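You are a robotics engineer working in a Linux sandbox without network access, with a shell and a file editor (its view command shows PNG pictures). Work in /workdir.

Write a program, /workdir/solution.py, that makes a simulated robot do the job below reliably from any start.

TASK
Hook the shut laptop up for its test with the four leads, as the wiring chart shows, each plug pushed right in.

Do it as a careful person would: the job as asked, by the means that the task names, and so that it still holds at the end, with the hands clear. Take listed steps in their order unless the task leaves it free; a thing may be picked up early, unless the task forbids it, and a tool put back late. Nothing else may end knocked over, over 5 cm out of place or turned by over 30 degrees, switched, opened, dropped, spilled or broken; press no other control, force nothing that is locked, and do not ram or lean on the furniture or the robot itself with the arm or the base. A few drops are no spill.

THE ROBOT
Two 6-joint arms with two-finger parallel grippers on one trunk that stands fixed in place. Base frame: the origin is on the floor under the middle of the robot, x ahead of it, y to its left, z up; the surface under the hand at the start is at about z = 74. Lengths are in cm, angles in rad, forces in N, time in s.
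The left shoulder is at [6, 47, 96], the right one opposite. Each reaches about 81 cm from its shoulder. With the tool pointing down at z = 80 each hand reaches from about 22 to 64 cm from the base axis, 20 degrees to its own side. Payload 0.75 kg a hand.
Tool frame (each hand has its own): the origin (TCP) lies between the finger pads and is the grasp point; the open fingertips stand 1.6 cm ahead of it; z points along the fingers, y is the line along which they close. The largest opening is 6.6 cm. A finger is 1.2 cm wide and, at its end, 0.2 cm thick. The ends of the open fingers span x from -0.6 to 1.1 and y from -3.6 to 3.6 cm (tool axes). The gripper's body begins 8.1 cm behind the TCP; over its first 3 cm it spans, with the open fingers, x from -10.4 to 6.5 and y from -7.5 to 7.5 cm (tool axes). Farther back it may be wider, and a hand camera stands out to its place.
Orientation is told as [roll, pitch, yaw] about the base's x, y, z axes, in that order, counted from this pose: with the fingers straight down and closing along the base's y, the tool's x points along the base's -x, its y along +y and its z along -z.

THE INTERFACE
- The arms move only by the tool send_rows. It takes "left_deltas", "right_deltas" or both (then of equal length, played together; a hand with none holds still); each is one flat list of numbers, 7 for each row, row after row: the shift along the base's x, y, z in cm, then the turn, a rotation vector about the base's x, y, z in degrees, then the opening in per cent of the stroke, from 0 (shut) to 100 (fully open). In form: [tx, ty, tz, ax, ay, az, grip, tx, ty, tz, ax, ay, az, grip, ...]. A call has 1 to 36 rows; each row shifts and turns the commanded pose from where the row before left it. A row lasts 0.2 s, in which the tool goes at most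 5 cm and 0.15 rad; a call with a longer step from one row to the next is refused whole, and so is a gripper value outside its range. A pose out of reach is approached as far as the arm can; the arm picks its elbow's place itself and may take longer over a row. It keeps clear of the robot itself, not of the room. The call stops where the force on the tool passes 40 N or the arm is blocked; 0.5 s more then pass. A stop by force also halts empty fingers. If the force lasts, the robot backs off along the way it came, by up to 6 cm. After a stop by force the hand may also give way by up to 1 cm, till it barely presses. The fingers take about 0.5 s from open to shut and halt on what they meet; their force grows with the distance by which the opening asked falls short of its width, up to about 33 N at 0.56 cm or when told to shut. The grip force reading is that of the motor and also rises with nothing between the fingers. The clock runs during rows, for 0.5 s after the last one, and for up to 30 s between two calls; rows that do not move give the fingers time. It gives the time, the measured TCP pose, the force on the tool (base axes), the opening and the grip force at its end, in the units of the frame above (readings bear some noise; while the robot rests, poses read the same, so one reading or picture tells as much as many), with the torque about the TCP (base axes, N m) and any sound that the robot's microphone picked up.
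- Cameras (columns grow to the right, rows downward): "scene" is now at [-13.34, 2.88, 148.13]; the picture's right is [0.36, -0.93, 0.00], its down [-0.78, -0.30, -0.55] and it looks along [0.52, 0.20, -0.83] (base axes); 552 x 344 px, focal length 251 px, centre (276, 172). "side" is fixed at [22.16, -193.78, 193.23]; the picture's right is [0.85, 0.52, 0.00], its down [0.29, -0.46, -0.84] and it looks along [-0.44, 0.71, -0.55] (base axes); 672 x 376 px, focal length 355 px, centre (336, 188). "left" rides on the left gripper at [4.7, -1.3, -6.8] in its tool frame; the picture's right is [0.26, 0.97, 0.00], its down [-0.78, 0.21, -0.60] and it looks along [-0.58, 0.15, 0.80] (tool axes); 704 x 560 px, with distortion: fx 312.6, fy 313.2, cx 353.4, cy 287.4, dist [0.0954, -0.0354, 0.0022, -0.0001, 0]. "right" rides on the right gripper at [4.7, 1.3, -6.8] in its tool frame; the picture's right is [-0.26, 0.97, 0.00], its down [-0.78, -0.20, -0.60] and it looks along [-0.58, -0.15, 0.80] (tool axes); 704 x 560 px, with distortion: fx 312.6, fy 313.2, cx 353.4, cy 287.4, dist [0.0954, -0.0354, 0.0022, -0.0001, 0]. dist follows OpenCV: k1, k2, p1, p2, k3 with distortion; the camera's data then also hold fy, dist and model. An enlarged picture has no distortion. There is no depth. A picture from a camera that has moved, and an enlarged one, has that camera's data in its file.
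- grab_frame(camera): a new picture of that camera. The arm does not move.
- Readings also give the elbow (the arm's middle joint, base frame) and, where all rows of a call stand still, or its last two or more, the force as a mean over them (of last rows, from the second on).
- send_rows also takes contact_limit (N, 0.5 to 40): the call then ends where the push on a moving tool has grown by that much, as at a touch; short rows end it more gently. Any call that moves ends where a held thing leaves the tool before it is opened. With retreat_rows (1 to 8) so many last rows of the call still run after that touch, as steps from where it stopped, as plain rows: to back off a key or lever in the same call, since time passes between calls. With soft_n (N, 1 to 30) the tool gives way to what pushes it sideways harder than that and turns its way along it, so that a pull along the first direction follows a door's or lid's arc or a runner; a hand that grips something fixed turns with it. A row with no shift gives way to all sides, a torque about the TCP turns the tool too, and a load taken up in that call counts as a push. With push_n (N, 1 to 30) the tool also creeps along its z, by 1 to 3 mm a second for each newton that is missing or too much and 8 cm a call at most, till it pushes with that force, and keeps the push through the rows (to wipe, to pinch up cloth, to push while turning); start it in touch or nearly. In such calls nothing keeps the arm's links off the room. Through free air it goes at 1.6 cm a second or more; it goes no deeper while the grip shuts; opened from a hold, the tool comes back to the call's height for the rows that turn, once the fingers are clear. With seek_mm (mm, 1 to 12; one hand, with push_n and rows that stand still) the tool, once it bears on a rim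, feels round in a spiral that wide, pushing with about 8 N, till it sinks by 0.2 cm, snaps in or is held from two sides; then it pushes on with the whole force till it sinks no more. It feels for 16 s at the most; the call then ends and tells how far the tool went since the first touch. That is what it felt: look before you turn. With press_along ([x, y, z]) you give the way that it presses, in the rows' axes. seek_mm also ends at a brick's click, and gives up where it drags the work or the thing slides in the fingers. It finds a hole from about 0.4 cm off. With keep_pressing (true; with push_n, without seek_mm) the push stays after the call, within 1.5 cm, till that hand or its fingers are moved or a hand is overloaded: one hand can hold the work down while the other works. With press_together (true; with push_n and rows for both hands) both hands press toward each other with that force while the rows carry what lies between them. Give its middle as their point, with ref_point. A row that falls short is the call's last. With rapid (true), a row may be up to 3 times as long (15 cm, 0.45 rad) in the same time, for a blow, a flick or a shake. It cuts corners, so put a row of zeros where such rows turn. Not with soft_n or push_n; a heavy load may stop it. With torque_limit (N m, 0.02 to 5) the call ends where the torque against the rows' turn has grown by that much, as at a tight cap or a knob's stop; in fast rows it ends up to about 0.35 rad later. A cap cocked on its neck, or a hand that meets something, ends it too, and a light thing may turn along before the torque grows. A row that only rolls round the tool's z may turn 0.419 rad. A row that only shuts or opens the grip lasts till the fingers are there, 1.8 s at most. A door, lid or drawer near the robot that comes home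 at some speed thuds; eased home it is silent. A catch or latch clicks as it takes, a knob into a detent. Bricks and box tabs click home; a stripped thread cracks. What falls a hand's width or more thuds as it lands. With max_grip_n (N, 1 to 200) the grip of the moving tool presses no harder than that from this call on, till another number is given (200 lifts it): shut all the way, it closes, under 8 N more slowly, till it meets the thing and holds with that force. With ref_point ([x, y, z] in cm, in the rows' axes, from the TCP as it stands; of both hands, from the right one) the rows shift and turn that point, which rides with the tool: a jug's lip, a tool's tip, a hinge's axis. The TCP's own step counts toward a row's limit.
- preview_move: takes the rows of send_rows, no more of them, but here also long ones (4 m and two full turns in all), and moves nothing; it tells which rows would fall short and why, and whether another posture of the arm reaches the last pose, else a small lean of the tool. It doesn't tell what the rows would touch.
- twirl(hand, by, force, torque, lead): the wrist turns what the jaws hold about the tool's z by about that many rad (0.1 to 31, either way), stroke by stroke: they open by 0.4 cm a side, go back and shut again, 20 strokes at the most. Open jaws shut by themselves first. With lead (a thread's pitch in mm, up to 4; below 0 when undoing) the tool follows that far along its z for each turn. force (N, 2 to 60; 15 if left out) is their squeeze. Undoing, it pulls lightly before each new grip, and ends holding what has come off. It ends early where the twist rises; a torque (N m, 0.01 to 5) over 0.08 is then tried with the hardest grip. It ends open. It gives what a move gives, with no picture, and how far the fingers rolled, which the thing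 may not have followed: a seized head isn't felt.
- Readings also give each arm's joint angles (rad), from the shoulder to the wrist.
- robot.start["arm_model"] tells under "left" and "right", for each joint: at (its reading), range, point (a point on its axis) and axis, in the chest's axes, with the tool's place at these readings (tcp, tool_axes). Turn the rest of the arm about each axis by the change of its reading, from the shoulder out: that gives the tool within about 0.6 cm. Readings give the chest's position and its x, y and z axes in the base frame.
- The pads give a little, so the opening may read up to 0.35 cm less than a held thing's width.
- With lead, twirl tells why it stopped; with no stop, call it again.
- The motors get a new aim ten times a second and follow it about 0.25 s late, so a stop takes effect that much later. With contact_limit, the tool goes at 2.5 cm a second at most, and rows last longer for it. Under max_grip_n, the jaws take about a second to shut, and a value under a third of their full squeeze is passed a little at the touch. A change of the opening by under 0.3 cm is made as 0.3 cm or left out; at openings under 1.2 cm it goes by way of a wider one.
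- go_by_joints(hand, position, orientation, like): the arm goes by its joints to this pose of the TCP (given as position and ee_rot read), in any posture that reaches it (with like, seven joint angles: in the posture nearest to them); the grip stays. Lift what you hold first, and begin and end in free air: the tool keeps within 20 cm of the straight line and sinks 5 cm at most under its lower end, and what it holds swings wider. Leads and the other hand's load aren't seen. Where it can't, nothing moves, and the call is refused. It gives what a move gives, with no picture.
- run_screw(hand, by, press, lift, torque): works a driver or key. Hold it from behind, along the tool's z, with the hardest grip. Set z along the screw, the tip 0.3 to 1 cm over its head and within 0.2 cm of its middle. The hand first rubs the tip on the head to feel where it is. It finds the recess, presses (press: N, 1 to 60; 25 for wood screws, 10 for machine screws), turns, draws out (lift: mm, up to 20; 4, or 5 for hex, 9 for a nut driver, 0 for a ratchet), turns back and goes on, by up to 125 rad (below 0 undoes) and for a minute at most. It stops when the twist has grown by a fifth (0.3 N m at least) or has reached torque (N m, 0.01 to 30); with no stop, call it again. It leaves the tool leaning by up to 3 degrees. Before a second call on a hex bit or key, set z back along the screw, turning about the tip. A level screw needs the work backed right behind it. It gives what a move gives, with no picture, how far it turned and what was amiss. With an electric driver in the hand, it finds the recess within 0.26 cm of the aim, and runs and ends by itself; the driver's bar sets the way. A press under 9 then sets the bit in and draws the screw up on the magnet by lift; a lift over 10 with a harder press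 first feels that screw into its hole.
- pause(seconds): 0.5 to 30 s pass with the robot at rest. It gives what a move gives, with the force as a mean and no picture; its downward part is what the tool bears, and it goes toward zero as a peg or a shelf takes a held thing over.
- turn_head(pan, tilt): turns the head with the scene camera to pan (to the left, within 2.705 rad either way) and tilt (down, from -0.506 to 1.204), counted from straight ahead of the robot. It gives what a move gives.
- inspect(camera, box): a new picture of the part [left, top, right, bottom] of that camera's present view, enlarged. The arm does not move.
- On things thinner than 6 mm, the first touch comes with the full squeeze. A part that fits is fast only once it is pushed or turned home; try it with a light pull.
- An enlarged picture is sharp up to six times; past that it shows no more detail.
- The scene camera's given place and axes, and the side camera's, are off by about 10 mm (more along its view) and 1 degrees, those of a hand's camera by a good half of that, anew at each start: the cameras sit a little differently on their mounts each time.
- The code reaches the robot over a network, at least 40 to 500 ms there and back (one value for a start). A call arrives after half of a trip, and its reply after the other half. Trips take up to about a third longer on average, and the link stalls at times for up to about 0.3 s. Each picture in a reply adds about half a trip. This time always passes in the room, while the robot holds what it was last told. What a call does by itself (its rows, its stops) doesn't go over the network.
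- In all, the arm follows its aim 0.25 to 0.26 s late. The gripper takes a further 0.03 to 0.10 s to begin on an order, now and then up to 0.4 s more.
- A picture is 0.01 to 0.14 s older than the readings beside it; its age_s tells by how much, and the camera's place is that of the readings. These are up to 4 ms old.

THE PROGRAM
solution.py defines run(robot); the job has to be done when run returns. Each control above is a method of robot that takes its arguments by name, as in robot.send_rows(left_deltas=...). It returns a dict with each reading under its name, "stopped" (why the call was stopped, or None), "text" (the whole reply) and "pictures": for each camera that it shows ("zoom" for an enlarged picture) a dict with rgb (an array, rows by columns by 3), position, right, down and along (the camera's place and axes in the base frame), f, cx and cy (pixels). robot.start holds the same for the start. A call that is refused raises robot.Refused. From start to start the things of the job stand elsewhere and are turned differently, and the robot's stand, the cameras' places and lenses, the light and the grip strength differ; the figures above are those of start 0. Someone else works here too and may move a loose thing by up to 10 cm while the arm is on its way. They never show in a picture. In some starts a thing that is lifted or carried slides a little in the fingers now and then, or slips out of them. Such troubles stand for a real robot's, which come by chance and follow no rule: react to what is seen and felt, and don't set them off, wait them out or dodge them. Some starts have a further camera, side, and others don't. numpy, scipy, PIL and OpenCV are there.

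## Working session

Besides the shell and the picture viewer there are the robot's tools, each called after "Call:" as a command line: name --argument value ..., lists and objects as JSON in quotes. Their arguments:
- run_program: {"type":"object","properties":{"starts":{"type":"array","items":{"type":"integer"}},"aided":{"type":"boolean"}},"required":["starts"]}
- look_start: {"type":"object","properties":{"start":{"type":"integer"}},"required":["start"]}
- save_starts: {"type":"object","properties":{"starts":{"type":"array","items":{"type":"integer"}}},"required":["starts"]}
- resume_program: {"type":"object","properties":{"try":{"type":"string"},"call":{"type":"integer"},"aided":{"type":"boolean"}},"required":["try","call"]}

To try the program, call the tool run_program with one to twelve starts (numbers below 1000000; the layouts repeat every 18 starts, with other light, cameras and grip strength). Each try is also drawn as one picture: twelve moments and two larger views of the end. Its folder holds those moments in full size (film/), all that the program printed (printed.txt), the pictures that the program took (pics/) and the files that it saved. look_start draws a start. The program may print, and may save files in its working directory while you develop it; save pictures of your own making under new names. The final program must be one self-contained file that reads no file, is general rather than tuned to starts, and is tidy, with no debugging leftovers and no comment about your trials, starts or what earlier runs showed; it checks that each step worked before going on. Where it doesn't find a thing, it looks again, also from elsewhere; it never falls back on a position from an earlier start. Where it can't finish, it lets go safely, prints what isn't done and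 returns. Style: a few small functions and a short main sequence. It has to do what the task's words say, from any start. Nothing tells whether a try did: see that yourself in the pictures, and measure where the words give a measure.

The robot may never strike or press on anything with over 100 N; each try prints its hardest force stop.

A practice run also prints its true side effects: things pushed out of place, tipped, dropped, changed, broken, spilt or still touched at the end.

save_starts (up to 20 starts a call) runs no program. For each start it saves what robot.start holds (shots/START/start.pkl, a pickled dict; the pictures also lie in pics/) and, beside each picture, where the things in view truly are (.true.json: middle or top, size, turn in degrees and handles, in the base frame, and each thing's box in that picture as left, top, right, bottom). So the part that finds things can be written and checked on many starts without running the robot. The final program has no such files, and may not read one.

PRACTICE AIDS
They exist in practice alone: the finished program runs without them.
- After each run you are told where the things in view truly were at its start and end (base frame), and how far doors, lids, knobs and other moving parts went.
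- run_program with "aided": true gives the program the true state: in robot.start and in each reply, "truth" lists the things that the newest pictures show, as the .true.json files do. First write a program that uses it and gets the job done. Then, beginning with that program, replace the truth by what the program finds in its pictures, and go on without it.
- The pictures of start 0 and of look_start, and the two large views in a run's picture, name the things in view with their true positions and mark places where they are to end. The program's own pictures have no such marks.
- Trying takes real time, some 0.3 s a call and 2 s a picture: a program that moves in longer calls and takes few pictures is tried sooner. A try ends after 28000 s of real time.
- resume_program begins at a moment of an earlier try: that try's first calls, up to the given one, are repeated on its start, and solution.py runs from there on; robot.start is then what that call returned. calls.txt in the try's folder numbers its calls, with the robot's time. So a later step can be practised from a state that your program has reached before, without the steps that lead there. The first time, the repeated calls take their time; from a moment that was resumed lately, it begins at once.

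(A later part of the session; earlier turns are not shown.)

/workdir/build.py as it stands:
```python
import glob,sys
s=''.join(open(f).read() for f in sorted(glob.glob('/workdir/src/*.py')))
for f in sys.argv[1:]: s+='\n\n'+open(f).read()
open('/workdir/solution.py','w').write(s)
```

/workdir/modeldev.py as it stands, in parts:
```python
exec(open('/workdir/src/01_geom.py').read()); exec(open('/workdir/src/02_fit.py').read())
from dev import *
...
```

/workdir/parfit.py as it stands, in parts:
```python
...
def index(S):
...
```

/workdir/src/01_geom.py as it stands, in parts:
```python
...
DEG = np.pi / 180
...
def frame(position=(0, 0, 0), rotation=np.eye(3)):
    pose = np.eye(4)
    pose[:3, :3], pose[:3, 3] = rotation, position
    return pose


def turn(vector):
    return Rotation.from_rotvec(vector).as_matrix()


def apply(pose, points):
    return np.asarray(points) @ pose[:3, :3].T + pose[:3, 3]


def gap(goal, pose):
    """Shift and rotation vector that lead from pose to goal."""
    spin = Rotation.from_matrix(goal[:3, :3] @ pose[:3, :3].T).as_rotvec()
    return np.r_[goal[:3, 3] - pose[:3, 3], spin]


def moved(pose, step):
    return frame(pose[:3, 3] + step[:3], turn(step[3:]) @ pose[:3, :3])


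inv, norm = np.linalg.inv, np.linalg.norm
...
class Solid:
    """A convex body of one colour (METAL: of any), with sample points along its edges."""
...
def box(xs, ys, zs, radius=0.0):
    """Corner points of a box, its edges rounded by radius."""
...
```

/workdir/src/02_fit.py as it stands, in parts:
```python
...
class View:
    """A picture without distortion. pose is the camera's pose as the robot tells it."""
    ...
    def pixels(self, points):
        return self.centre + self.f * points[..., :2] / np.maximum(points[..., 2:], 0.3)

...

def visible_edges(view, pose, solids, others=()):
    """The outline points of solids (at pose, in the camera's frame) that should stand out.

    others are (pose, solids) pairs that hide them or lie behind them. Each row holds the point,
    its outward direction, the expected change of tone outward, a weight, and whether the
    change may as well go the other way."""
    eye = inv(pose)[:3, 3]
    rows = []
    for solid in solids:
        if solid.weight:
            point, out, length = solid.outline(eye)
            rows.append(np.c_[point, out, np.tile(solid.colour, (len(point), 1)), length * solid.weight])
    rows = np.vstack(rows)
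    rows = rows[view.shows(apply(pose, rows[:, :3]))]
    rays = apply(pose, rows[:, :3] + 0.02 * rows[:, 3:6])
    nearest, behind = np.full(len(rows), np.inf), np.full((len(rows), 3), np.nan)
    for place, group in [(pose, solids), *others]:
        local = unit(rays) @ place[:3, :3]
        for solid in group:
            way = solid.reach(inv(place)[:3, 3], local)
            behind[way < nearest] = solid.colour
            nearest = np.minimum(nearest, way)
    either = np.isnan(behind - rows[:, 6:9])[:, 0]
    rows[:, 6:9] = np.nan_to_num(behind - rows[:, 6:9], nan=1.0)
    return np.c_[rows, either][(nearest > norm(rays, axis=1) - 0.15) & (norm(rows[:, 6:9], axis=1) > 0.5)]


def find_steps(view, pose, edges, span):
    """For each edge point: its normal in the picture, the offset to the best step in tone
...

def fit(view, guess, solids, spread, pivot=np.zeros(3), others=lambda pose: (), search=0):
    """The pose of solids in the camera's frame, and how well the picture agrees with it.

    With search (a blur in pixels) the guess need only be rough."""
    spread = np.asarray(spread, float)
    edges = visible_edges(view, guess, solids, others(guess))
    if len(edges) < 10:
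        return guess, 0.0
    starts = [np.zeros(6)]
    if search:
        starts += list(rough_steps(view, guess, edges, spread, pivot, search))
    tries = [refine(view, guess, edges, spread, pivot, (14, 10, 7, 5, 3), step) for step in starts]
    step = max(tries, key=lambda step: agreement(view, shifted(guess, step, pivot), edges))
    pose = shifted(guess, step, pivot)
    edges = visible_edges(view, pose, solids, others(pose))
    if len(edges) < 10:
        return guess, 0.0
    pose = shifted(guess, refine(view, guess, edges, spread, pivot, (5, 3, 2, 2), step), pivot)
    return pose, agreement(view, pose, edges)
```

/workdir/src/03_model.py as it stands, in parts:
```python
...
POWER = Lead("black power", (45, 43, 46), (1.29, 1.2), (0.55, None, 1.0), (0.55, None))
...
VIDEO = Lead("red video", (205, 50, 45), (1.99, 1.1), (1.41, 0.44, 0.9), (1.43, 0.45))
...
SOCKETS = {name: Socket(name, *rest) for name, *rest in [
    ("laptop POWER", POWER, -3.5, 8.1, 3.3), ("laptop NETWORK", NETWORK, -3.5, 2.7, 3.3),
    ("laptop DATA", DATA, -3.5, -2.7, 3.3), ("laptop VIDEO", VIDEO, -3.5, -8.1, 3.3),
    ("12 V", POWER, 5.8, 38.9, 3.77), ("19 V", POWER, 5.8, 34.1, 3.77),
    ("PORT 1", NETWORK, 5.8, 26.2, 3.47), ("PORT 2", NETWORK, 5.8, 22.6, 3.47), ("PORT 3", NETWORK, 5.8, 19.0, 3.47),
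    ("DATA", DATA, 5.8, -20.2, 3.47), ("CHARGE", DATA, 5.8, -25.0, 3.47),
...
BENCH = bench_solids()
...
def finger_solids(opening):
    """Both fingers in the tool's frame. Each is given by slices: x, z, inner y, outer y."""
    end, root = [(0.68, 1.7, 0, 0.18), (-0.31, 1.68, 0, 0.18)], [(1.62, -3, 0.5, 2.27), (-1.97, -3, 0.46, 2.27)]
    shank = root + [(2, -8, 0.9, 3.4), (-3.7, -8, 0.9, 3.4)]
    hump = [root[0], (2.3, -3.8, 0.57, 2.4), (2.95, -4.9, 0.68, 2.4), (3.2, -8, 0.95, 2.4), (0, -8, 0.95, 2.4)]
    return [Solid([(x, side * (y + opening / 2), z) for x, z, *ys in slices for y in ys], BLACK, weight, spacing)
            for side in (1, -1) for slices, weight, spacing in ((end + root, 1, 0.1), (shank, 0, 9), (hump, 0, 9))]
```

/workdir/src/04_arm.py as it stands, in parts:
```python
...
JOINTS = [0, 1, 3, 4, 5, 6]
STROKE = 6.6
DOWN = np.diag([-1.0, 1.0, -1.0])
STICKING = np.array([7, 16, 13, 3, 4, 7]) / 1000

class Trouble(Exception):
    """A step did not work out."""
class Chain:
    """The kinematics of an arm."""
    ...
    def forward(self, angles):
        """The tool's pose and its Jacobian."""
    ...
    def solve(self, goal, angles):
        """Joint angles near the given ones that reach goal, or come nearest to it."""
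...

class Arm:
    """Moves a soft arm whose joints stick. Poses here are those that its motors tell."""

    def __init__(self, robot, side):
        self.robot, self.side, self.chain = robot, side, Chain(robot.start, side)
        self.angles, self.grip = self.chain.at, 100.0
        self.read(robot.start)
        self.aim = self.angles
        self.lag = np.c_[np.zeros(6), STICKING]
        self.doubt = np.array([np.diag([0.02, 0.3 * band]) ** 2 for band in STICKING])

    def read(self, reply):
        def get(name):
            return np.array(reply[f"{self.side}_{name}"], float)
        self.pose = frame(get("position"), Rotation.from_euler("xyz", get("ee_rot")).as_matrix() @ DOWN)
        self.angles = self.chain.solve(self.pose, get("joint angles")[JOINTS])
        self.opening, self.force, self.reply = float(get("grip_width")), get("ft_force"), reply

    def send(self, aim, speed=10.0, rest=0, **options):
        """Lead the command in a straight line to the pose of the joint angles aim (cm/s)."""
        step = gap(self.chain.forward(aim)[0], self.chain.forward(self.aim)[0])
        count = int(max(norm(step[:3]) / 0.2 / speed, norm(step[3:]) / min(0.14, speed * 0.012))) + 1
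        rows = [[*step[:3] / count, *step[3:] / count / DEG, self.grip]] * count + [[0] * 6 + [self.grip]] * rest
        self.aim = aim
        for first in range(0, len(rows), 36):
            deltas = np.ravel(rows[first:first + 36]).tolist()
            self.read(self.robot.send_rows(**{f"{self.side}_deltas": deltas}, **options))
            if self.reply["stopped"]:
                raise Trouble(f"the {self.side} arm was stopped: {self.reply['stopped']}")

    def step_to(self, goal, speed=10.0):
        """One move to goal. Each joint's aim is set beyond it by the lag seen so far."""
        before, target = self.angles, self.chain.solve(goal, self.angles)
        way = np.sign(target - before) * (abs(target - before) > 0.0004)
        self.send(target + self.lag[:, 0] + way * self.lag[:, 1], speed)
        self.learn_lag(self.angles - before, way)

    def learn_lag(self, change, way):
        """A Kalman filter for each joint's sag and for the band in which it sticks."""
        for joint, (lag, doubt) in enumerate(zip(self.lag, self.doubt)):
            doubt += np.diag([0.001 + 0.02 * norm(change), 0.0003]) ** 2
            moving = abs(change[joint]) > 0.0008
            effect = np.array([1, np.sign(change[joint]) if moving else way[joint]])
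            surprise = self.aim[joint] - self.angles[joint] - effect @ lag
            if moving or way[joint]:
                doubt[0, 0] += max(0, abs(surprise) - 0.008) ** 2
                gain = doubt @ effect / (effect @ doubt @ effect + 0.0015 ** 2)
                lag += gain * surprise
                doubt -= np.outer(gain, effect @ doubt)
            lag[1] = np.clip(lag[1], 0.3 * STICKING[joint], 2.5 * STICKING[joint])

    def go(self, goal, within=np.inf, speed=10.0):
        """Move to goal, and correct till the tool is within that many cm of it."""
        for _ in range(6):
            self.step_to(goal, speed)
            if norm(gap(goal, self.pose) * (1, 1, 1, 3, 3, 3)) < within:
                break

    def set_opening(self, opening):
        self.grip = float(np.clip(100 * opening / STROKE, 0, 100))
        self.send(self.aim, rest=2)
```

View /workdir/v/a.png

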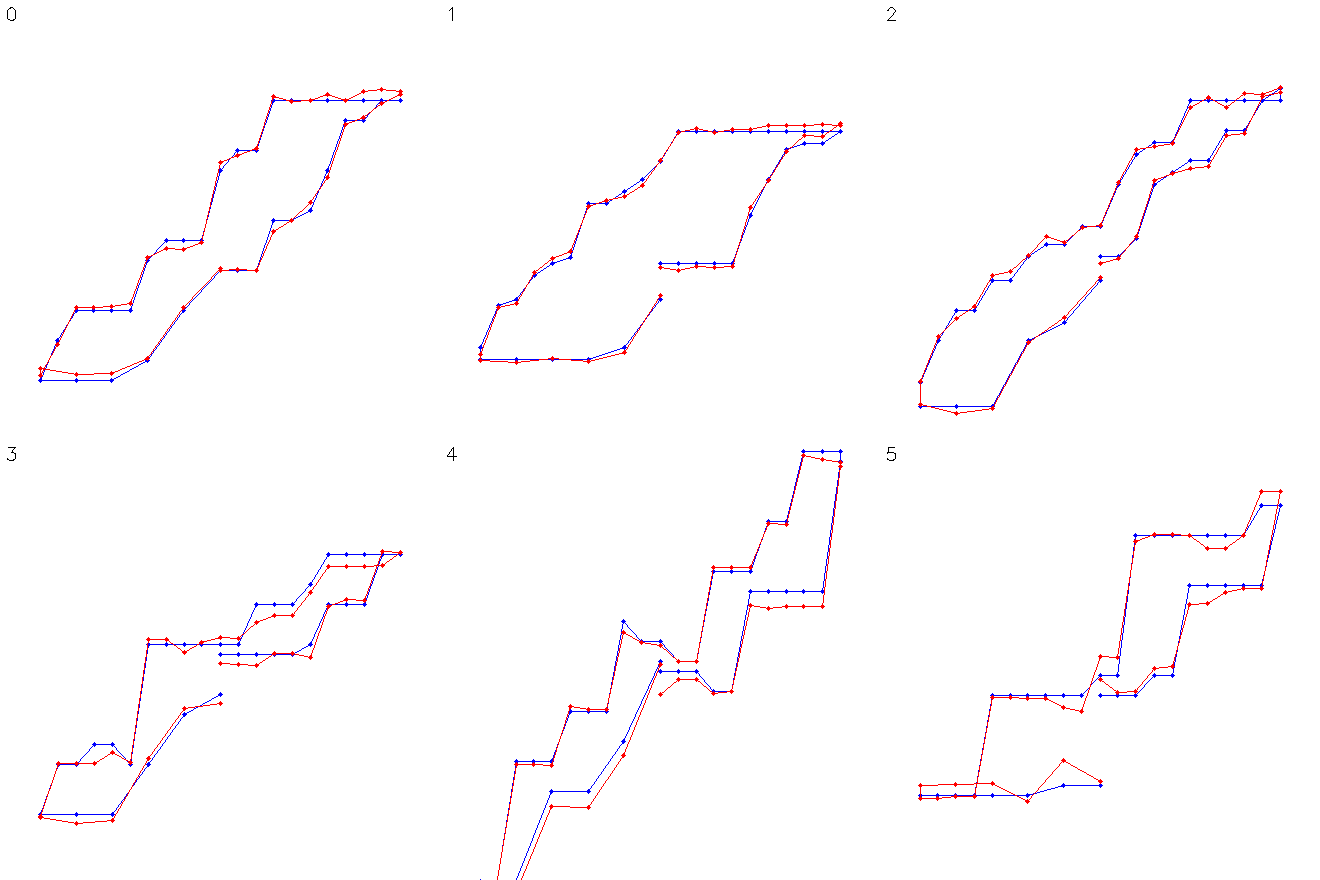

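```bash
cd /workdir && cat > exp/e3.py <<'EOF'
import pickle
np.set_printoptions(precision=2,suppress=True,linewidth=180)
def tool(p,lean=0,yaw=0): return frame(p,turn(Z*yaw*DEG)@turn(-Y*lean*DEG)@DOWN)
def run(robot):
    B=np.array([45.8,-5,74.8]);log=[]
    L,R=Arm(robot,'left'),Arm(robot,'right')
    L.go(tool((24,58,104)),speed=24);R.set_opening(0)
    R.go(tool(B+(-9,-8,14),15))
    a0=R.aim.copy();rng=np.random.default_rng(0)
    def seq(aims):
        rows=[]
        for a in aims:
            st=gap(R.chain.forward(a)[0],R.chain.forward(R.aim)[0]);R.aim=a
            rows+=[*st[:3],*st[3:]/DEG,0]
        R.read(robot.send_rows(right_deltas=[float(x) for x in rows]))
    e=np.eye(6)
    for mode in range(6):
        rng=np.random.default_rng(0);way=np.ones(6);c=a0.copy()
        for i in range(36):
            if i%3==0: way=rng.choice([-1,1],6)
            c=c+way*rng.uniform(.002,.008,6);a=c+way*STICKING
            if mode==0: seq([a,a])
            if mode==1: seq([a+e[5]*.05,a])
            if mode==2: seq([c,a])
            if mode==3: seq([a+e[5]*.04,a-e[5]*.04,a+e[5]*.04,a])
            if mode==4: seq([a,a-e[1]*way[1]*.02,a,a-e[1]*way[1]*.02,a])
            if mode==5:
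                T=R.chain.forward(a)[0];R.aim=a
                R.read(robot.go_by_joints(hand='right',position=T[:3,3].tolist(),orientation=Rotation.from_matrix(T[:3,:3]@DOWN).as_euler('xyz').tolist(),like=R.reply['right_joint angles']))
            log.append((mode,way,a,np.array(R.reply['right_joint angles'])[JOINTS],R.reply['time_s']))
        M=[l for l in log if l[0]==mode][1:];W=np.array([l[1] for l in M]);lag=np.array([l[2]-l[3] for l in M])*1000
        res=np.zeros_like(lag);cd=[]
        for j in range(6):
            A=np.c_[np.ones(len(W)),W[:,j]];x=np.linalg.lstsq(A,lag[:,j],rcond=None)[0];res[:,j]=lag[:,j]-A@x;cd.append(x)
        J=R.chain.forward(a0)[1]
        print(mode,'c',np.array(cd)[:,0],'d',np.array(cd)[:,1],'sd',res.std(0),'mm',(res@J.T)[:,:3].std(0)/100,'t %.1f'%((M[-1][4]-M[0][4])/34))
    pickle.dump(log,open('log.pkl','wb'))
EOF
python3 build.py exp/e3.py
```

```text
(no output)
```

Call:
run_program --starts '[11]' --aided true

```text
start 11: the program crashed; ended at 44 s after 40 calls; force stops 0; side effects: none; picture: runs/009_start11/film.png
truly, at the start (base frame, cm): black power lead middle [34.6, 26.2, 75.1]; black power plug middle [37.1, 11.4, 75.4], turned -180.0 degrees; black power plug middle [32.1, 11.4, 75.4], turned 180.0 degrees; yellow network lead middle [44.0, 27.9, 75.1]; yellow network plug middle [46.5, 14.8, 75.4], turned 180.0 degrees; yellow network plug middle [41.5, 14.8, 75.4], turned -180.0 degrees; blue data lead middle [44.0, -37.9, 75.0]; blue data plug middle [46.5, -25.0, 75.3], turned 0.0 degrees; blue data plug middle [41.5, -25.0, 75.3], turned 0.0 degrees; red video lead middle [34.6, -36.2, 75.0]; red video plug middle [37.1, -21.5, 75.3], turned 0.0 degrees; red video plug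 middle [32.1, -21.5, 75.3], turned 0.0 degrees; shut laptop middle [51.8, -5.0, 78.7], turned -90.0 degrees; beige work board middle [45.8, -5.0, 76.0], turned -90.0 degrees; network switch middle [56.6, 17.6, 77.7], turned -90.0 degrees; drive dock middle [56.6, -27.6, 80.7], turned -90.0 degrees
truly, at the end (base frame, cm): black power lead middle [34.6, 26.2, 75.1]; black power plug middle [37.1, 11.4, 75.4], turned -180.0 degrees; black power plug middle [32.1, 11.4, 75.4], turned 180.0 degrees; yellow network lead middle [44.0, 27.9, 75.1]; yellow network plug middle [46.5, 14.8, 75.4], turned 180.0 degrees; yellow network plug middle [41.5, 14.8, 75.4], turned -180.0 degrees; blue data lead middle [44.0, -37.9, 75.0]; blue data plug middle [46.5, -25.0, 75.3], turned 0.0 degrees; blue data plug middle [41.5, -25.0, 75.3], turned 0.0 degrees; red video lead middle [34.6, -36.2, 75.0]; red video plug middle [37.1, -21.5, 75.3], turned 0.0 degrees; red video plug middle [32.1, -21.5, 75.3], turned 0.0 degrees; beige work board middle [45.8, -5.0, 76.0], turned -90.0 degrees; shut laptop middle [51.8, -5.0, 78.7], turned -90.0 degrees; drive dock middle [56.6, -27.6, 80.7], turned -90.0 degrees; test monitor middle [56.6, -41.5, 82.1], turned -90.0 degrees
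0 c [ -0.97  10.02 -29.26   2.57  11.81  -2.96] d [ 4.32 10.45  5.67  1.01  2.96  3.11] sd [1.88 3.46 4.92 2.22 4.11 3.73] mm [0.96 1.15 1.08] t 1.0
Traceback (most recent call last):
  File "solution.py", line 475, in run
    if mode==1: seq([a+e[5]*.05,a])
                ~~~^^^^^^^^^^^^^^^^
  File "solution.py", line 467, in seq
    R.read(robot.send_rows(right_deltas=[float(x) for x in rows]))
           ~~~~~~~~~~~~~~~^^^^^^^^^^^^^^^^^^^^^^^^^^^^^^^^^^^^^^^
Refused: row 1 steps farther than a row can; nothing moved
```

```bash
cd /workdir && sed -i 's/rng=np.random.default_rng(0);way=np.ones(6);c=a0.copy()/rng=np.random.default_rng(0);way=np.ones(6);c=a0.copy();R.send(a0)/' exp/e3.py && python3 build.py exp/e3.py
```

```text
(no output)
```

Call:
run_program --starts '[11]' --aided true

```text
start 11: the program ran to its end; ended at 266 s after 225 calls; force stops 0; side effects: none; picture: runs/010_start11/film.png
truly, at the start (base frame, cm): black power lead middle [34.6, 26.2, 75.1]; black power plug middle [37.1, 11.4, 75.4], turned -180.0 degrees; black power plug middle [32.1, 11.4, 75.4], turned 180.0 degrees; yellow network lead middle [44.0, 27.9, 75.1]; yellow network plug middle [46.5, 14.8, 75.4], turned 180.0 degrees; yellow network plug middle [41.5, 14.8, 75.4], turned -180.0 degrees; blue data lead middle [44.0, -37.9, 75.0]; blue data plug middle [46.5, -25.0, 75.3], turned 0.0 degrees; blue data plug middle [41.5, -25.0, 75.3], turned 0.0 degrees; red video lead middle [34.6, -36.2, 75.0]; red video plug middle [37.1, -21.5, 75.3], turned 0.0 degrees; red video plug middle [32.1, -21.5, 75.3], turned 0.0 degrees; shut laptop middle [51.8, -5.0, 78.7], turned -90.0 degrees; beige work board middle [45.8, -5.0, 76.0], turned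 -90.0 degrees; network switch middle [56.6, 17.6, 77.7], turned -90.0 degrees; drive dock middle [56.6, -27.6, 80.7], turned -90.0 degrees
truly, at the end (base frame, cm): black power lead middle [34.6, 26.2, 75.1]; black power plug middle [37.1, 11.4, 75.4], turned -180.0 degrees; black power plug middle [32.1, 11.4, 75.4], turned 180.0 degrees; yellow network lead middle [44.0, 27.9, 75.1]; yellow network plug middle [46.5, 14.8, 75.4], turned 180.0 degrees; yellow network plug middle [41.5, 14.8, 75.4], turned -180.0 degrees; blue data lead middle [44.0, -37.9, 75.0]; blue data plug middle [46.5, -25.0, 75.3], turned 0.0 degrees; blue data plug middle [41.5, -25.0, 75.3], turned 0.0 degrees; red video lead middle [34.6, -36.2, 75.0]; red video plug middle [37.1, -21.5, 75.3], turned 0.0 degrees; red video plug middle [32.1, -21.5, 75.3], turned 0.0 degrees; beige work board middle [45.8, -5.0, 76.0], turned -90.0 degrees; shut laptop middle [51.8, -5.0, 78.7], turned -90.0 degrees; drive dock middle [56.6, -27.6, 80.7], turned -90.0 degrees; test monitor middle [56.6, -41.5, 82.1], turned -90.0 degrees
0 c [ -0.52  10.75 -30.68   3.93  13.53  -2.65] d [ 4.1  10.77  4.74  2.32  1.68  4.27] sd [1.95 3.35 4.59 1.61 4.25 3.28] mm [1.01 1.01 1.16] t 1.0
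1 c [ -0.07  11.49 -30.55   2.34  12.62  -6.45] d [ 4.71  9.84  7.04  0.74  0.52 -1.45] sd [1.74 2.66 3.87 1.73 3.23 3.32] mm [0.68 0.88 0.85] t 1.0
2 c [ -0.17  14.23 -32.18   1.77  11.75  -0.58] d [ 4.28 11.58  7.41  1.47  1.53  3.63] sd [1.81 2.42 3.2  2.41 3.08 2.63] mm [0.84 0.69 0.86] t 1.0
3 c [  0.82  15.46 -34.05   1.14  13.16  -6.97] d [ 3.77  9.48  5.71 -0.9  -0.07 -0.12] sd [1.38 1.7  2.24 2.06 3.3  3.12] mm [0.65 0.64 0.76] t 1.4
4 c [  1.53  18.79 -38.06   1.13  15.14   0.06] d [ 2.87 11.72  4.03 -0.3  -0.97 -0.3 ] sd [1.38 2.   3.04 1.79 3.81 1.83] mm [0.67 0.71 0.96] t 1.6
5 c [  0.05 -17.81  -9.76  -1.42   0.21  -1.09] d [ 4.78 11.46  7.25  2.67  1.36  3.62] sd [1.54 1.63 3.27 2.1  2.65 2.76] mm [0.89 1.01 1.13] t 0.8
```

```bash
cd /workdir && python3 - <<'EOF'
s=open('src/04_arm.py').read()
s=s[:s.index('class Arm:')].replace("STICKING = np.array([7, 16, 13, 3, 4, 7]) / 1000","STICKING = np.array([4.5, 11.5, 7.5, 1.5, 1.5, 3.5]) / 1000\nSTIFFNESS = np.array([90, 250, 220, 62, 115, 40]) * 100")
s+='''class Arm:
    """Moves a soft arm whose joints stick. Poses here are those that its motors tell."""

    def __init__(self, robot, side):
        self.robot, self.side, self.chain = robot, side, Chain(robot.start, side)
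        self.grip = 100.0
        self.read(robot.start)
        self.restart_aim()

    def read(self, reply):
        self.reply, self.opening = reply, reply[f"{self.side}_grip_width"]
        self.angles = np.array(reply[f"{self.side}_joint angles"])[JOINTS]
        self.pose, self.jacobian = self.chain.forward(self.angles)

    def restart_aim(self):
        self.aim = self.angles
        self.lag = np.c_[np.zeros(6), STICKING]
        self.doubt = np.array([np.diag([0.02, 0.3 * band]) ** 2 for band in STICKING])

    def rows_to(self, aim, speed):
        """Rows that lead the command in a straight line to the pose of the joint angles aim."""
        step = gap(self.chain.forward(aim)[0], self.chain.forward(self.aim)[0])
        count = int(max(norm(step[:3]) / 0.2 / speed, norm(step[3:]) / min(0.14, speed * 0.012))) + 1
        self.aim = aim
        return [[*step[:3] / count, *step[3:] / count / DEG, self.grip]] * count

    def send(self, aims, speed=10.0, rest=0):
        rows = [row for aim in aims for row in self.rows_to(aim, speed)] + [[0] * 6 + [self.grip]] * rest
        for first in range(0, len(rows), 36):
            deltas = np.ravel(rows[first:first + 36]).tolist()
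            self.read(self.robot.send_rows(**{f"{self.side}_deltas": deltas}))
            if self.reply["stopped"]:
                self.restart_aim()
                raise Trouble(f"the {self.side} arm was stopped: {self.reply['stopped']}")

    def step_to(self, goal, speed=10.0):
        """One move to goal. Each joint's aim is set beyond it by the lag seen so far."""
        before, target = self.angles, self.chain.solve(goal, self.angles)
        way = np.sign(target - before) * (abs(target - before) > 0.0008)
        middle = target + self.lag[:, 0]
        self.send([middle, middle + way * self.lag[:, 1]], speed)
        self.learn_lag(self.angles - before, way)

    def learn_lag(self, change, way):
        """A Kalman filter for each joint's sag and for the band in which it sticks."""
        for joint, (lag, doubt) in enumerate(zip(self.lag, self.doubt)):
            doubt += np.diag([0.001 + 0.02 * norm(change), 0.0002]) ** 2
            if way[joint] or abs(change[joint]) > 0.002:
                effect = np.array([1, np.sign(change[joint]) if abs(change[joint]) > 0.002 else way[joint]])
                surprise = self.aim[joint] - self.angles[joint] - effect @ lag
                doubt[0, 0] += max(0, abs(surprise) - 0.012) ** 2
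                gain = doubt @ effect / (effect @ doubt @ effect + 0.0025 ** 2)
                lag += gain * surprise
                doubt -= np.outer(gain, effect @ doubt)
            lag[1] = np.clip(lag[1], 0.3 * STICKING[joint], 2.5 * STICKING[joint])

    def set_opening(self, opening):
        self.grip = float(np.clip(100 * opening / STROKE, 0, 100))
        self.send([], rest=3)
'''
open('src/04_arm.py','w').write(s)
EOF
cat > src/05_hand.py <<'EOF'


# ---------------------------------------------------------------- an arm with its camera

CLOSE_UP = [212, 150, 492, 373]


def tool_pose(position, lean=0.0, heading=0.0):
    """The tool with its fingers down, leaning forward; heading 0 looks along x."""
    return frame(position, turn(Z * heading) @ turn(-Y * lean) @ DOWN)


class Hand(Arm):
    """An arm that finds out by its camera where it truly is. Poses are in the board's frame."""

    def __init__(self, robot, side):
        super().__init__(robot, side)
        self.mount = inv(self.pose) @ View(robot.start["pictures"][side]).pose
        self.board, self.error, self.lens = np.eye(4), np.zeros(6), np.eye(4)

    @property
    def tool(self):
        return moved(inv(self.board) @ self.pose, self.error)

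    def told(self, goal):
        """What the motors tell when the tool is at goal."""
        return self.board @ moved(goal, -self.error)

    def go(self, goal, within=np.inf, speed=10.0):
        """Move to goal, and correct till the tool is within that many cm of it."""
        for _ in range(6):
            self.step_to(self.told(goal), speed)
            if norm(gap(goal, self.tool) * (1, 1, 1, 3, 3, 3)) < within:
                break

    def picture(self):
        reply = self.robot.grab_frame(camera=self.side)
        self.read(reply)
        return View(reply["pictures"][self.side])

    def close_up(self):
        return View(self.robot.inspect(camera=self.side, box=CLOSE_UP)["pictures"]["zoom"])

    def fingers(self, lens=np.eye(4)):
        return lens @ inv(self.mount), finger_solids(self.opening)

    def bench(self, lens=np.eye(4)):
        return lens @ inv(self.tool @ self.mount), BENCH

    def calibrate(self):
        """Find the camera's place on the hand by its view of the fingers."""
        view = self.picture()
        self.lens = frame(rotation=self.close_up().pose[:3, :3].T @ view.pose[:3, :3])
        wall = [(np.eye(4), [Solid(box((-99, 99), (-99, 99), (30, 31)), (175, 162, 135), 0, 200)])]
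        pose, match = fit(view, *self.fingers(), [0.5] * 3 + [0.005] * 3, self.mount[:3, 3], wall, search=4)
        trace("calibrate", view, pose, self.fingers()[1], wall, match)
        self.mount = inv(pose)
        return match

    def locate(self, shift=0.5, spin=0.03, held=(), search=0):
        """Correct the tool's pose by a view of the bench; return that view."""
        view, tool = self.picture(), self.tool
        others = [self.fingers(), *((inv(self.mount) @ pose, solids) for pose, solids in held)]
        pose, match = fit(view, *self.bench(), [shift] * 3 + [spin] * 3, tool[:3, 3], others, search)
        trace("locate", view, pose, BENCH, others, match)
        if match > 0.5:
            self.error = gap(inv(self.mount @ pose), inv(self.board) @ self.pose)
        return view
EOF
python3 - <<'EOF'
s=open('/workdir/src/02_fit.py').read()
s=s.replace("others=lambda pose: ()","others=()").replace("others(guess)","others").replace("others(pose)","others")
open('/workdir/src/02_fit.py','w').write(s)
EOF
cat > exp/hooks.py <<'EOF'
import pickle,time,os
np.set_printoptions(precision=2,suppress=True,linewidth=200)
NT=[0];SAVE=[True]
def trace(tag,view,pose,solids,others,match):
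    NT[0]+=1
    if not SAVE[0]: return
    im=(255*(view.rgb[:,:,::-1]/255.)**.7).astype(np.uint8).copy()
    edges=visible_edges(view,pose,solids,others)
    if len(edges):
        _,off,cl=find_steps(view,pose,edges,3)
        for (u,v),o,c in zip(view.pixels(apply(pose,edges[:,:3])),off,cl):
            cv2.circle(im,(int(round(u)),int(round(v))),1,(0,255,0) if abs(o)<2 and c>.15 else (0,0,255),-1)
    if view.size[1]>400: im=im[::-1,::-1].copy()
    cv2.putText(im,'%d %s %.2f'%(NT[0],tag,match),(5,18),0,.6,(0,255,255),2)
    cv2.imwrite('t%03d_%s.jpg'%(NT[0],tag),im)
def g6(g): return '[%5.2f %5.2f %5.2f|%4.1f %4.1f %4.1f]'%(*g[:3],*(g[3:]/DEG))
EOF
cat > exp/e4.py <<'EOF'
def grip_pose(lead,lean):
    t=tool_pose((0,0,0),lean);a=t[:3,:3]@(0.68,0,1.7)
    t[:3,3]=np.array([-2.05,0,-lead.height/2+.17])-a
    return t
def measure(h,lead,inhand,spread,search=0):
    v=h.close_up();oth=[h.fingers(h.lens),h.bench(h.lens)]
    pose,m=fit(v,h.lens@inv(h.mount)@inhand,lead.solids,spread,np.array([-1.5,0,0]),oth,search)
    trace('plug',v,pose,lead.solids,oth,m)
    return h.mount@inv(h.lens)@pose,m
def tr(h,name):
    return [(np.array(t['centre'])-h.board[:3,3]).round(2).tolist()+[t['yaw'],t['tilt']] for t in h.reply.get('truth',[]) if t['name']==name+' plug']
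def run(robot):
    c=[t for t in robot.start['truth'] if t['name']=='beige work board'][0]
    L,R=Hand(robot,'left'),Hand(robot,'right')
    L.go(tool_pose((24,58,104)),speed=24);R.go(tool_pose((24,-58,104)),speed=24)
    for h,lead,p,sock in((L,POWER,(-8.7,16.4),'19 V'),(R,VIDEO,(-8.7,-16.5),'IN 2')):
        h.board=frame((*c['centre'][:2],74.8));sg=np.sign(p[1])
        h.grip=60;h.go(tool_pose((-13,sg*8,14)),speed=20);h.go(tool_pose((-13,sg*8,8)))
        print('cal',h.calibrate(),h.mount[:3,3]);h.locate(1,.05,search=5);print(g6(h.error))
        plug=frame((p[0],p[1]-sg*((3.8+lead.tip)/2-lead.tip),lead.height/2),turn(-sg*Z*np.pi/2))
        G=grip_pose(lead,18*DEG);h.grip=(lead.width+1.4)/.066
        for up in(6,2.5,1.2,0):
            h.go(frame(Z*up)@plug@G,.1 if up<2 else .5);h.locate();
            ih,m=measure(h,lead,inv(h.tool)@plug,[.4,.4,.1,.02,.02,.05]);print(up,'err',g6(h.error),'plug',g6(gap(h.tool@ih,plug)),'%.2f'%m,'off',g6(gap(h.tool,frame(Z*up)@plug@G)))
        h.set_opening(0);h.locate(held=[(ih,lead.solids)]);print('width',h.opening,h.reply[h.side+'_gripper_force'],g6(h.error))
        ih,m=measure(h,lead,ih,[.3,.3,.3,.05,.05,.05]);print('shut',g6(gap(G@ih,np.eye(4))),m)
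        h.go(frame(Z*5)@plug@G,speed=5);h.locate(held=[(ih,lead.solids)])
        ih,m=measure(h,lead,ih,[.3,.3,.3,.05,.05,.05]);print('lifted',g6(gap(G@ih,np.eye(4))),m,tr(h,lead.name))
        S=SOCKETS[sock].pose
        for back,up in((3,2.5),(2,0),(1,0),(.4,0),(.4,0),(.4,0)):
            goal=S@frame((-lead.tip-back,0,up))
            h.go(goal@inv(ih),.1 if back<2 else .5);h.locate(held=[(ih,lead.solids)])
            ih,m=measure(h,lead,ih,[.2,.2,.2,.04,.04,.04]);print(back,'err',g6(h.error),'ih',g6(gap(G@ih,np.eye(4))),'%.2f'%m,'off',g6(gap(h.tool@ih,goal)),tr(h,lead.name))
        q0=h.angles.copy()
        for x,F in((-lead.tip+.1,0),(-.4,3),(0,6),(0,12),(0,18),(0,24),(0,30)):
            t=h.chain.solve(h.told(S@frame((x,0,0))@inv(ih)),h.angles)
            ex=h.jacobian[:3].T@(X*F)/STIFFNESS
            way=np.sign(t-q0)
            try: h.send([t+h.lag[:,0]+way*h.lag[:,1]+ex],3,rest=3)
            except Trouble as e: print(e);break
            print(x,F,'read',g6(gap(h.tool@ih,S)),h.reply[h.side+'_mean force'],[l for l in h.reply['text'].split('\n') if 'sound' in l or 'click' in l])
            e=h.error;h.locate(held=[(ih,lead.solids)]);ih2,m=measure(h,lead,ih,[.2,.2,.2,.04,.04,.04])
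            print('    seen',g6(gap(h.tool@ih2,S)),'ih',g6(gap(G@ih2,np.eye(4))),'err',g6(h.error),tr(h,lead.name));h.error=e
        h.send([h.angles+h.lag[:,0]]);h.set_opening(lead.width+1.2);h.locate();ih2,m=measure(h,lead,inv(h.tool)@S,[.2,.2,.2,.04,.04,.04]);print('open',g6(gap(h.tool@ih2,S)),tr(h,lead.name))
        h.go(frame(Z*8)@h.tool,speed=5);h.locate();print(tr(h,lead.name))
        h.go(inv(h.board)@tool_pose((24,sg*58,104)),speed=24)
EOF
python3 build.py exp/hooks.py exp/e4.py
```

```text
(no output)
```

Call:
run_program --starts '[11]' --aided true

```text
start 11: the program crashed; ended at 11 s after 5 calls; force stops 0; side effects: none; picture: runs/011_start11/film.png
truly, at the start (base frame, cm): black power lead middle [34.6, 26.2, 75.1]; black power plug middle [37.1, 11.4, 75.4], turned -180.0 degrees; black power plug middle [32.1, 11.4, 75.4], turned 180.0 degrees; yellow network lead middle [44.0, 27.9, 75.1]; yellow network plug middle [46.5, 14.8, 75.4], turned 180.0 degrees; yellow network plug middle [41.5, 14.8, 75.4], turned -180.0 degrees; blue data lead middle [44.0, -37.9, 75.0]; blue data plug middle [46.5, -25.0, 75.3], turned 0.0 degrees; blue data plug middle [41.5, -25.0, 75.3], turned 0.0 degrees; red video lead middle [34.6, -36.2, 75.0]; red video plug middle [37.1, -21.5, 75.3], turned 0.0 degrees; red video plug middle [32.1, -21.5, 75.3], turned 0.0 degrees; shut laptop middle [51.8, -5.0, 78.7], turned -90.0 degrees; beige work board middle [45.8, -5.0, 76.0], turned -90.0 degrees; network switch middle [56.6, 17.6, 77.7], turned -90.0 degrees; drive dock middle [56.6, -27.6, 80.7], turned -90.0 degrees
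truly, at the end (base frame, cm): black power lead middle [34.6, 26.2, 75.1]; black power plug middle [37.1, 11.4, 75.4], turned -180.0 degrees; black power plug middle [32.1, 11.4, 75.4], turned 180.0 degrees; yellow network lead middle [44.0, 27.9, 75.1]; yellow network plug middle [46.5, 14.8, 75.4], turned 180.0 degrees; yellow network plug middle [41.5, 14.8, 75.4], turned -180.0 degrees; blue data lead middle [44.0, -37.9, 75.0]; blue data plug middle [46.5, -25.0, 75.3], turned 0.0 degrees; blue data plug middle [41.5, -25.0, 75.3], turned 0.0 degrees; red video lead middle [34.6, -36.2, 75.0]; red video plug middle [37.1, -21.5, 75.3], turned 0.0 degrees; red video plug middle [32.1, -21.5, 75.3], turned 0.0 degrees; beige work board middle [45.8, -5.0, 76.0], turned -90.0 degrees; shut laptop middle [51.8, -5.0, 78.7], turned -90.0 degrees; network switch middle [56.6, 17.6, 77.7], turned -90.0 degrees; wiring chart middle [69.0, -5.0, 88.7], turned -90.0 degrees
Traceback (most recent call last):
  File "solution.py", line 556, in run
    print('cal',h.calibrate(),h.mount[:3,3]);h.locate(1,.05,search=5);print(g6(h.error))
                ~~~~~~~~~~~^^
  File "solution.py", line 501, in calibrate
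    view = self.picture()
  File "solution.py", line 487, in picture
    self.read(reply)
    ~~~~~~~~~^^^^^^^
  File "solution.py", line 401, in read
    self.reply, self.opening = reply, reply[f"{self.side}_grip_width"]
                                      ~~~~~^^^^^^^^^^^^^^^^^^^^^^^^^^^
KeyError: 'left_grip_width'
```

```bash
cd /workdir && python3 - <<'EOF'
s=open('src/05_hand.py').read()
s=s.replace('''        reply = self.robot.grab_frame(camera=self.side)
        self.read(reply)
        return View(reply["pictures"][self.side])
''','''        return View(self.robot.grab_frame(camera=self.side)["pictures"][self.side])
''')
open('src/05_hand.py','w').write(s)
s=open('exp/hooks.py').read()
s+='''
TRUTH=[[]]
class Spy:
    def __init__(s,r): s.r=r;s.start=r.start;s.Refused=r.Refused
    def __getattr__(s,n):
        f=getattr(s.r,n)
        def g(**k):
            r=f(**k)
            if r.get('pictures') and r.get('truth'): TRUTH[0]=r['truth']
            return r
        return g
'''
open('exp/hooks.py','w').write(s)
s=open('exp/e4.py').read()
s=s.replace("h.reply.get('truth',[])","TRUTH[0]").replace("def run(robot):\n","def run(robot):\n    robot=Spy(robot)\n")
open('exp/e4.py','w').write(s)
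EOF
python3 build.py exp/hooks.py exp/e4.py
```

```text
(no output)
```

Call:
run_program --starts '[11]' --aided true

```text
start 11: the program ran to its end; ended at 144 s after 166 calls; force stops 0; side effects: none; picture: runs/012_start11/film.png
truly, at the start (base frame, cm): black power lead middle [34.6, 26.2, 75.1]; black power plug middle [37.1, 11.4, 75.4], turned -180.0 degrees; black power plug middle [32.1, 11.4, 75.4], turned 180.0 degrees; yellow network lead middle [44.0, 27.9, 75.1]; yellow network plug middle [46.5, 14.8, 75.4], turned 180.0 degrees; yellow network plug middle [41.5, 14.8, 75.4], turned -180.0 degrees; blue data lead middle [44.0, -37.9, 75.0]; blue data plug middle [46.5, -25.0, 75.3], turned 0.0 degrees; blue data plug middle [41.5, -25.0, 75.3], turned 0.0 degrees; red video lead middle [34.6, -36.2, 75.0]; red video plug middle [37.1, -21.5, 75.3], turned 0.0 degrees; red video plug middle [32.1, -21.5, 75.3], turned 0.0 degrees; shut laptop middle [51.8, -5.0, 78.7], turned -90.0 degrees; beige work board middle [45.8, -5.0, 76.0], turned -90.0 degrees; network switch middle [56.6, 17.6, 77.7], turned -90.0 degrees; drive dock middle [56.6, -27.6, 80.7], turned -90.0 degrees
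truly, at the end (base frame, cm): black power lead middle [34.9, 29.3, 75.6]; black power plug middle [50.3, 29.1, 78.6], turned -89.0 degrees; black power plug middle [32.2, 11.6, 75.4], turned 179.0 degrees; yellow network lead middle [44.0, 27.9, 75.1]; yellow network plug middle [46.6, 14.7, 75.4], turned 180.0 degrees; yellow network plug middle [41.6, 14.8, 75.4], turned -180.0 degrees; blue data lead middle [44.0, -37.9, 75.0]; blue data plug middle [46.5, -24.9, 75.3], turned 0.0 degrees; blue data plug middle [41.5, -25.0, 75.3], turned 0.0 degrees; red video lead middle [32.2, -40.5, 75.4]; red video plug middle [50.3, -43.9, 78.2], turned -90.0 degrees; red video plug middle [32.2, -21.5, 75.3], turned 0.0 degrees
.5, 0.0, 90]]
0.4 err [-0.20  0.50  0.18|-1.4 -1.1  2.9] ih [ 0.05 -0.00  0.07|-0.4  0.4 -0.3] 0.92 off [ 0.02 -0.02  0.03|-0.1  0.2 -0.1] [[3.1, -38.9, 3.5, -90.0, 91], [-13.7, -16.5, 0.5, 0.0, 90]]
0.4 err [-0.22  0.52  0.17|-1.3 -1.0  2.8] ih [ 0.04 -0.00  0.07|-0.4  0.5 -0.4] 0.92 off [ 0.07  0.01  0.01|-0.1 -0.1 -0.1] [[3.1, -38.9, 3.5, -90.0, 91], [-13.7, -16.5, 0.5, 0.0, 90]]
0.4 err [-0.14  0.51  0.23|-1.4 -1.1  2.9] ih [ 0.04 -0.00  0.08|-0.4  0.5 -0.3] 0.90 off [ 0.11 -0.08  0.04| 0.0 -0.2  0.1] [[3.2, -38.9, 3.5, -90.0, 91], [-13.7, -16.5, 0.5, 0.0, 90]]
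-0.8 0 read [-0.70 -0.11  0.12|-0.0 -0.4 -0.1] [-5.27, -0.93, 3.87] []
    seen [-0.83 -0.06 -0.01| 0.1 -0.1 -0.1] ih [ 0.04 -0.00  0.08|-0.4  0.5 -0.3] err [-0.26  0.56  0.10|-1.3 -0.9  3.0] [[3.5, -38.9, 3.4, -90.0, 91], [-13.7, -16.5, 0.5, 0.0, 90]]
-0.4 3 read [-0.61  0.00  0.00|-0.1  0.5 -0.0] [-12.96, -1.73, 8.26] []
    seen [-0.64 -0.02 -0.00|-0.0  0.5 -0.1] ih [ 0.03 -0.00  0.08|-0.4  0.6 -0.3] err [-0.17  0.49  0.21|-1.3 -1.2  2.9] [[3.7, -38.9, 3.5, -90.0, 90], [-13.7, -16.5, 0.5, 0.0, 90]]
0 6 read [-0.27  0.02  0.02|-0.1  0.5 -0.1] [-17.06, -1.29, 8.32] []
    seen [-0.42 -0.02 -0.02|-0.1 -0.4 -0.4] ih [ 0.01 -0.00  0.14|-0.5 -0.4 -0.6] err [-0.26  0.48  0.12|-1.4 -1.2  2.9] [[4.0, -38.9, 3.4, -90.0, 92], [-13.7, -16.5, 0.5, 0.0, 90]]
0 12 read [-0.23  0.04 -0.02|-0.0  0.5 -0.1] [-20.69, -1.59, 6.68] []
    seen [-0.40 -0.02 -0.03| 0.0 -0.4 -0.5] ih [ 0.01 -0.00  0.14|-0.4 -0.4 -0.6] err [-0.29  0.46  0.16|-1.4 -1.2  2.8] [[4.0, -38.9, 3.4, -91.0, 92], [-13.7, -16.5, 0.5, 0.0, 90]]
0 18 read [ 0.16  0.04 -0.04| 0.2  0.1  0.1] [-18.22, -1.33, 0.3] []
    seen [-0.01  0.00  0.01| 0.0 -0.9 -0.3] ih [ 0.01 -0.00  0.14|-0.4 -0.4 -0.6] err [-0.28  0.48  0.21|-1.6 -1.2  2.8] [[4.4, -38.9, 3.4, -90.0, 92], [-13.7, -16.5, 0.5, 0.0, 90]]
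0 24 read [ 0.16  0.07 -0.03| 0.2  0.1  0.2] [-22.91, -2.0, -0.55] []
    seen [-0.01  0.00  0.02| 0.0 -0.9 -0.2] ih [ 0.01 -0.00  0.14|-0.4 -0.4 -0.6] err [-0.28  0.45  0.20|-1.6 -1.3  2.7] [[4.4, -38.9, 3.4, -90.0, 92], [-13.6, -16.5, 0.5, 0.0, 90]]
0 30 read [ 0.20  0.05 -0.01| 0.2 -0.0  0.2] [-26.77, -1.97, -0.19] []
    seen [ 0.00  0.00  0.01| 0.0 -0.8 -0.0] ih [ 0.01  0.00  0.13|-0.4 -0.2 -0.3] err [-0.30  0.47  0.20|-1.6 -1.2  2.7] [[4.5, -38.9, 3.4, -90.0, 92], [-13.6, -16.5, 0.5, 0.0, 90]]
open [ 0.00  0.01  0.02| 0.2 -0.3  0.1] [[4.5, -38.9, 3.4, -90.0, 92], [-13.6, -16.5, 0.5, 0.0, 90]]
[[4.5, -38.9, 3.4, -90.0, 92], [-13.6, -16.5, 0.5, 0.0, 90]]
```

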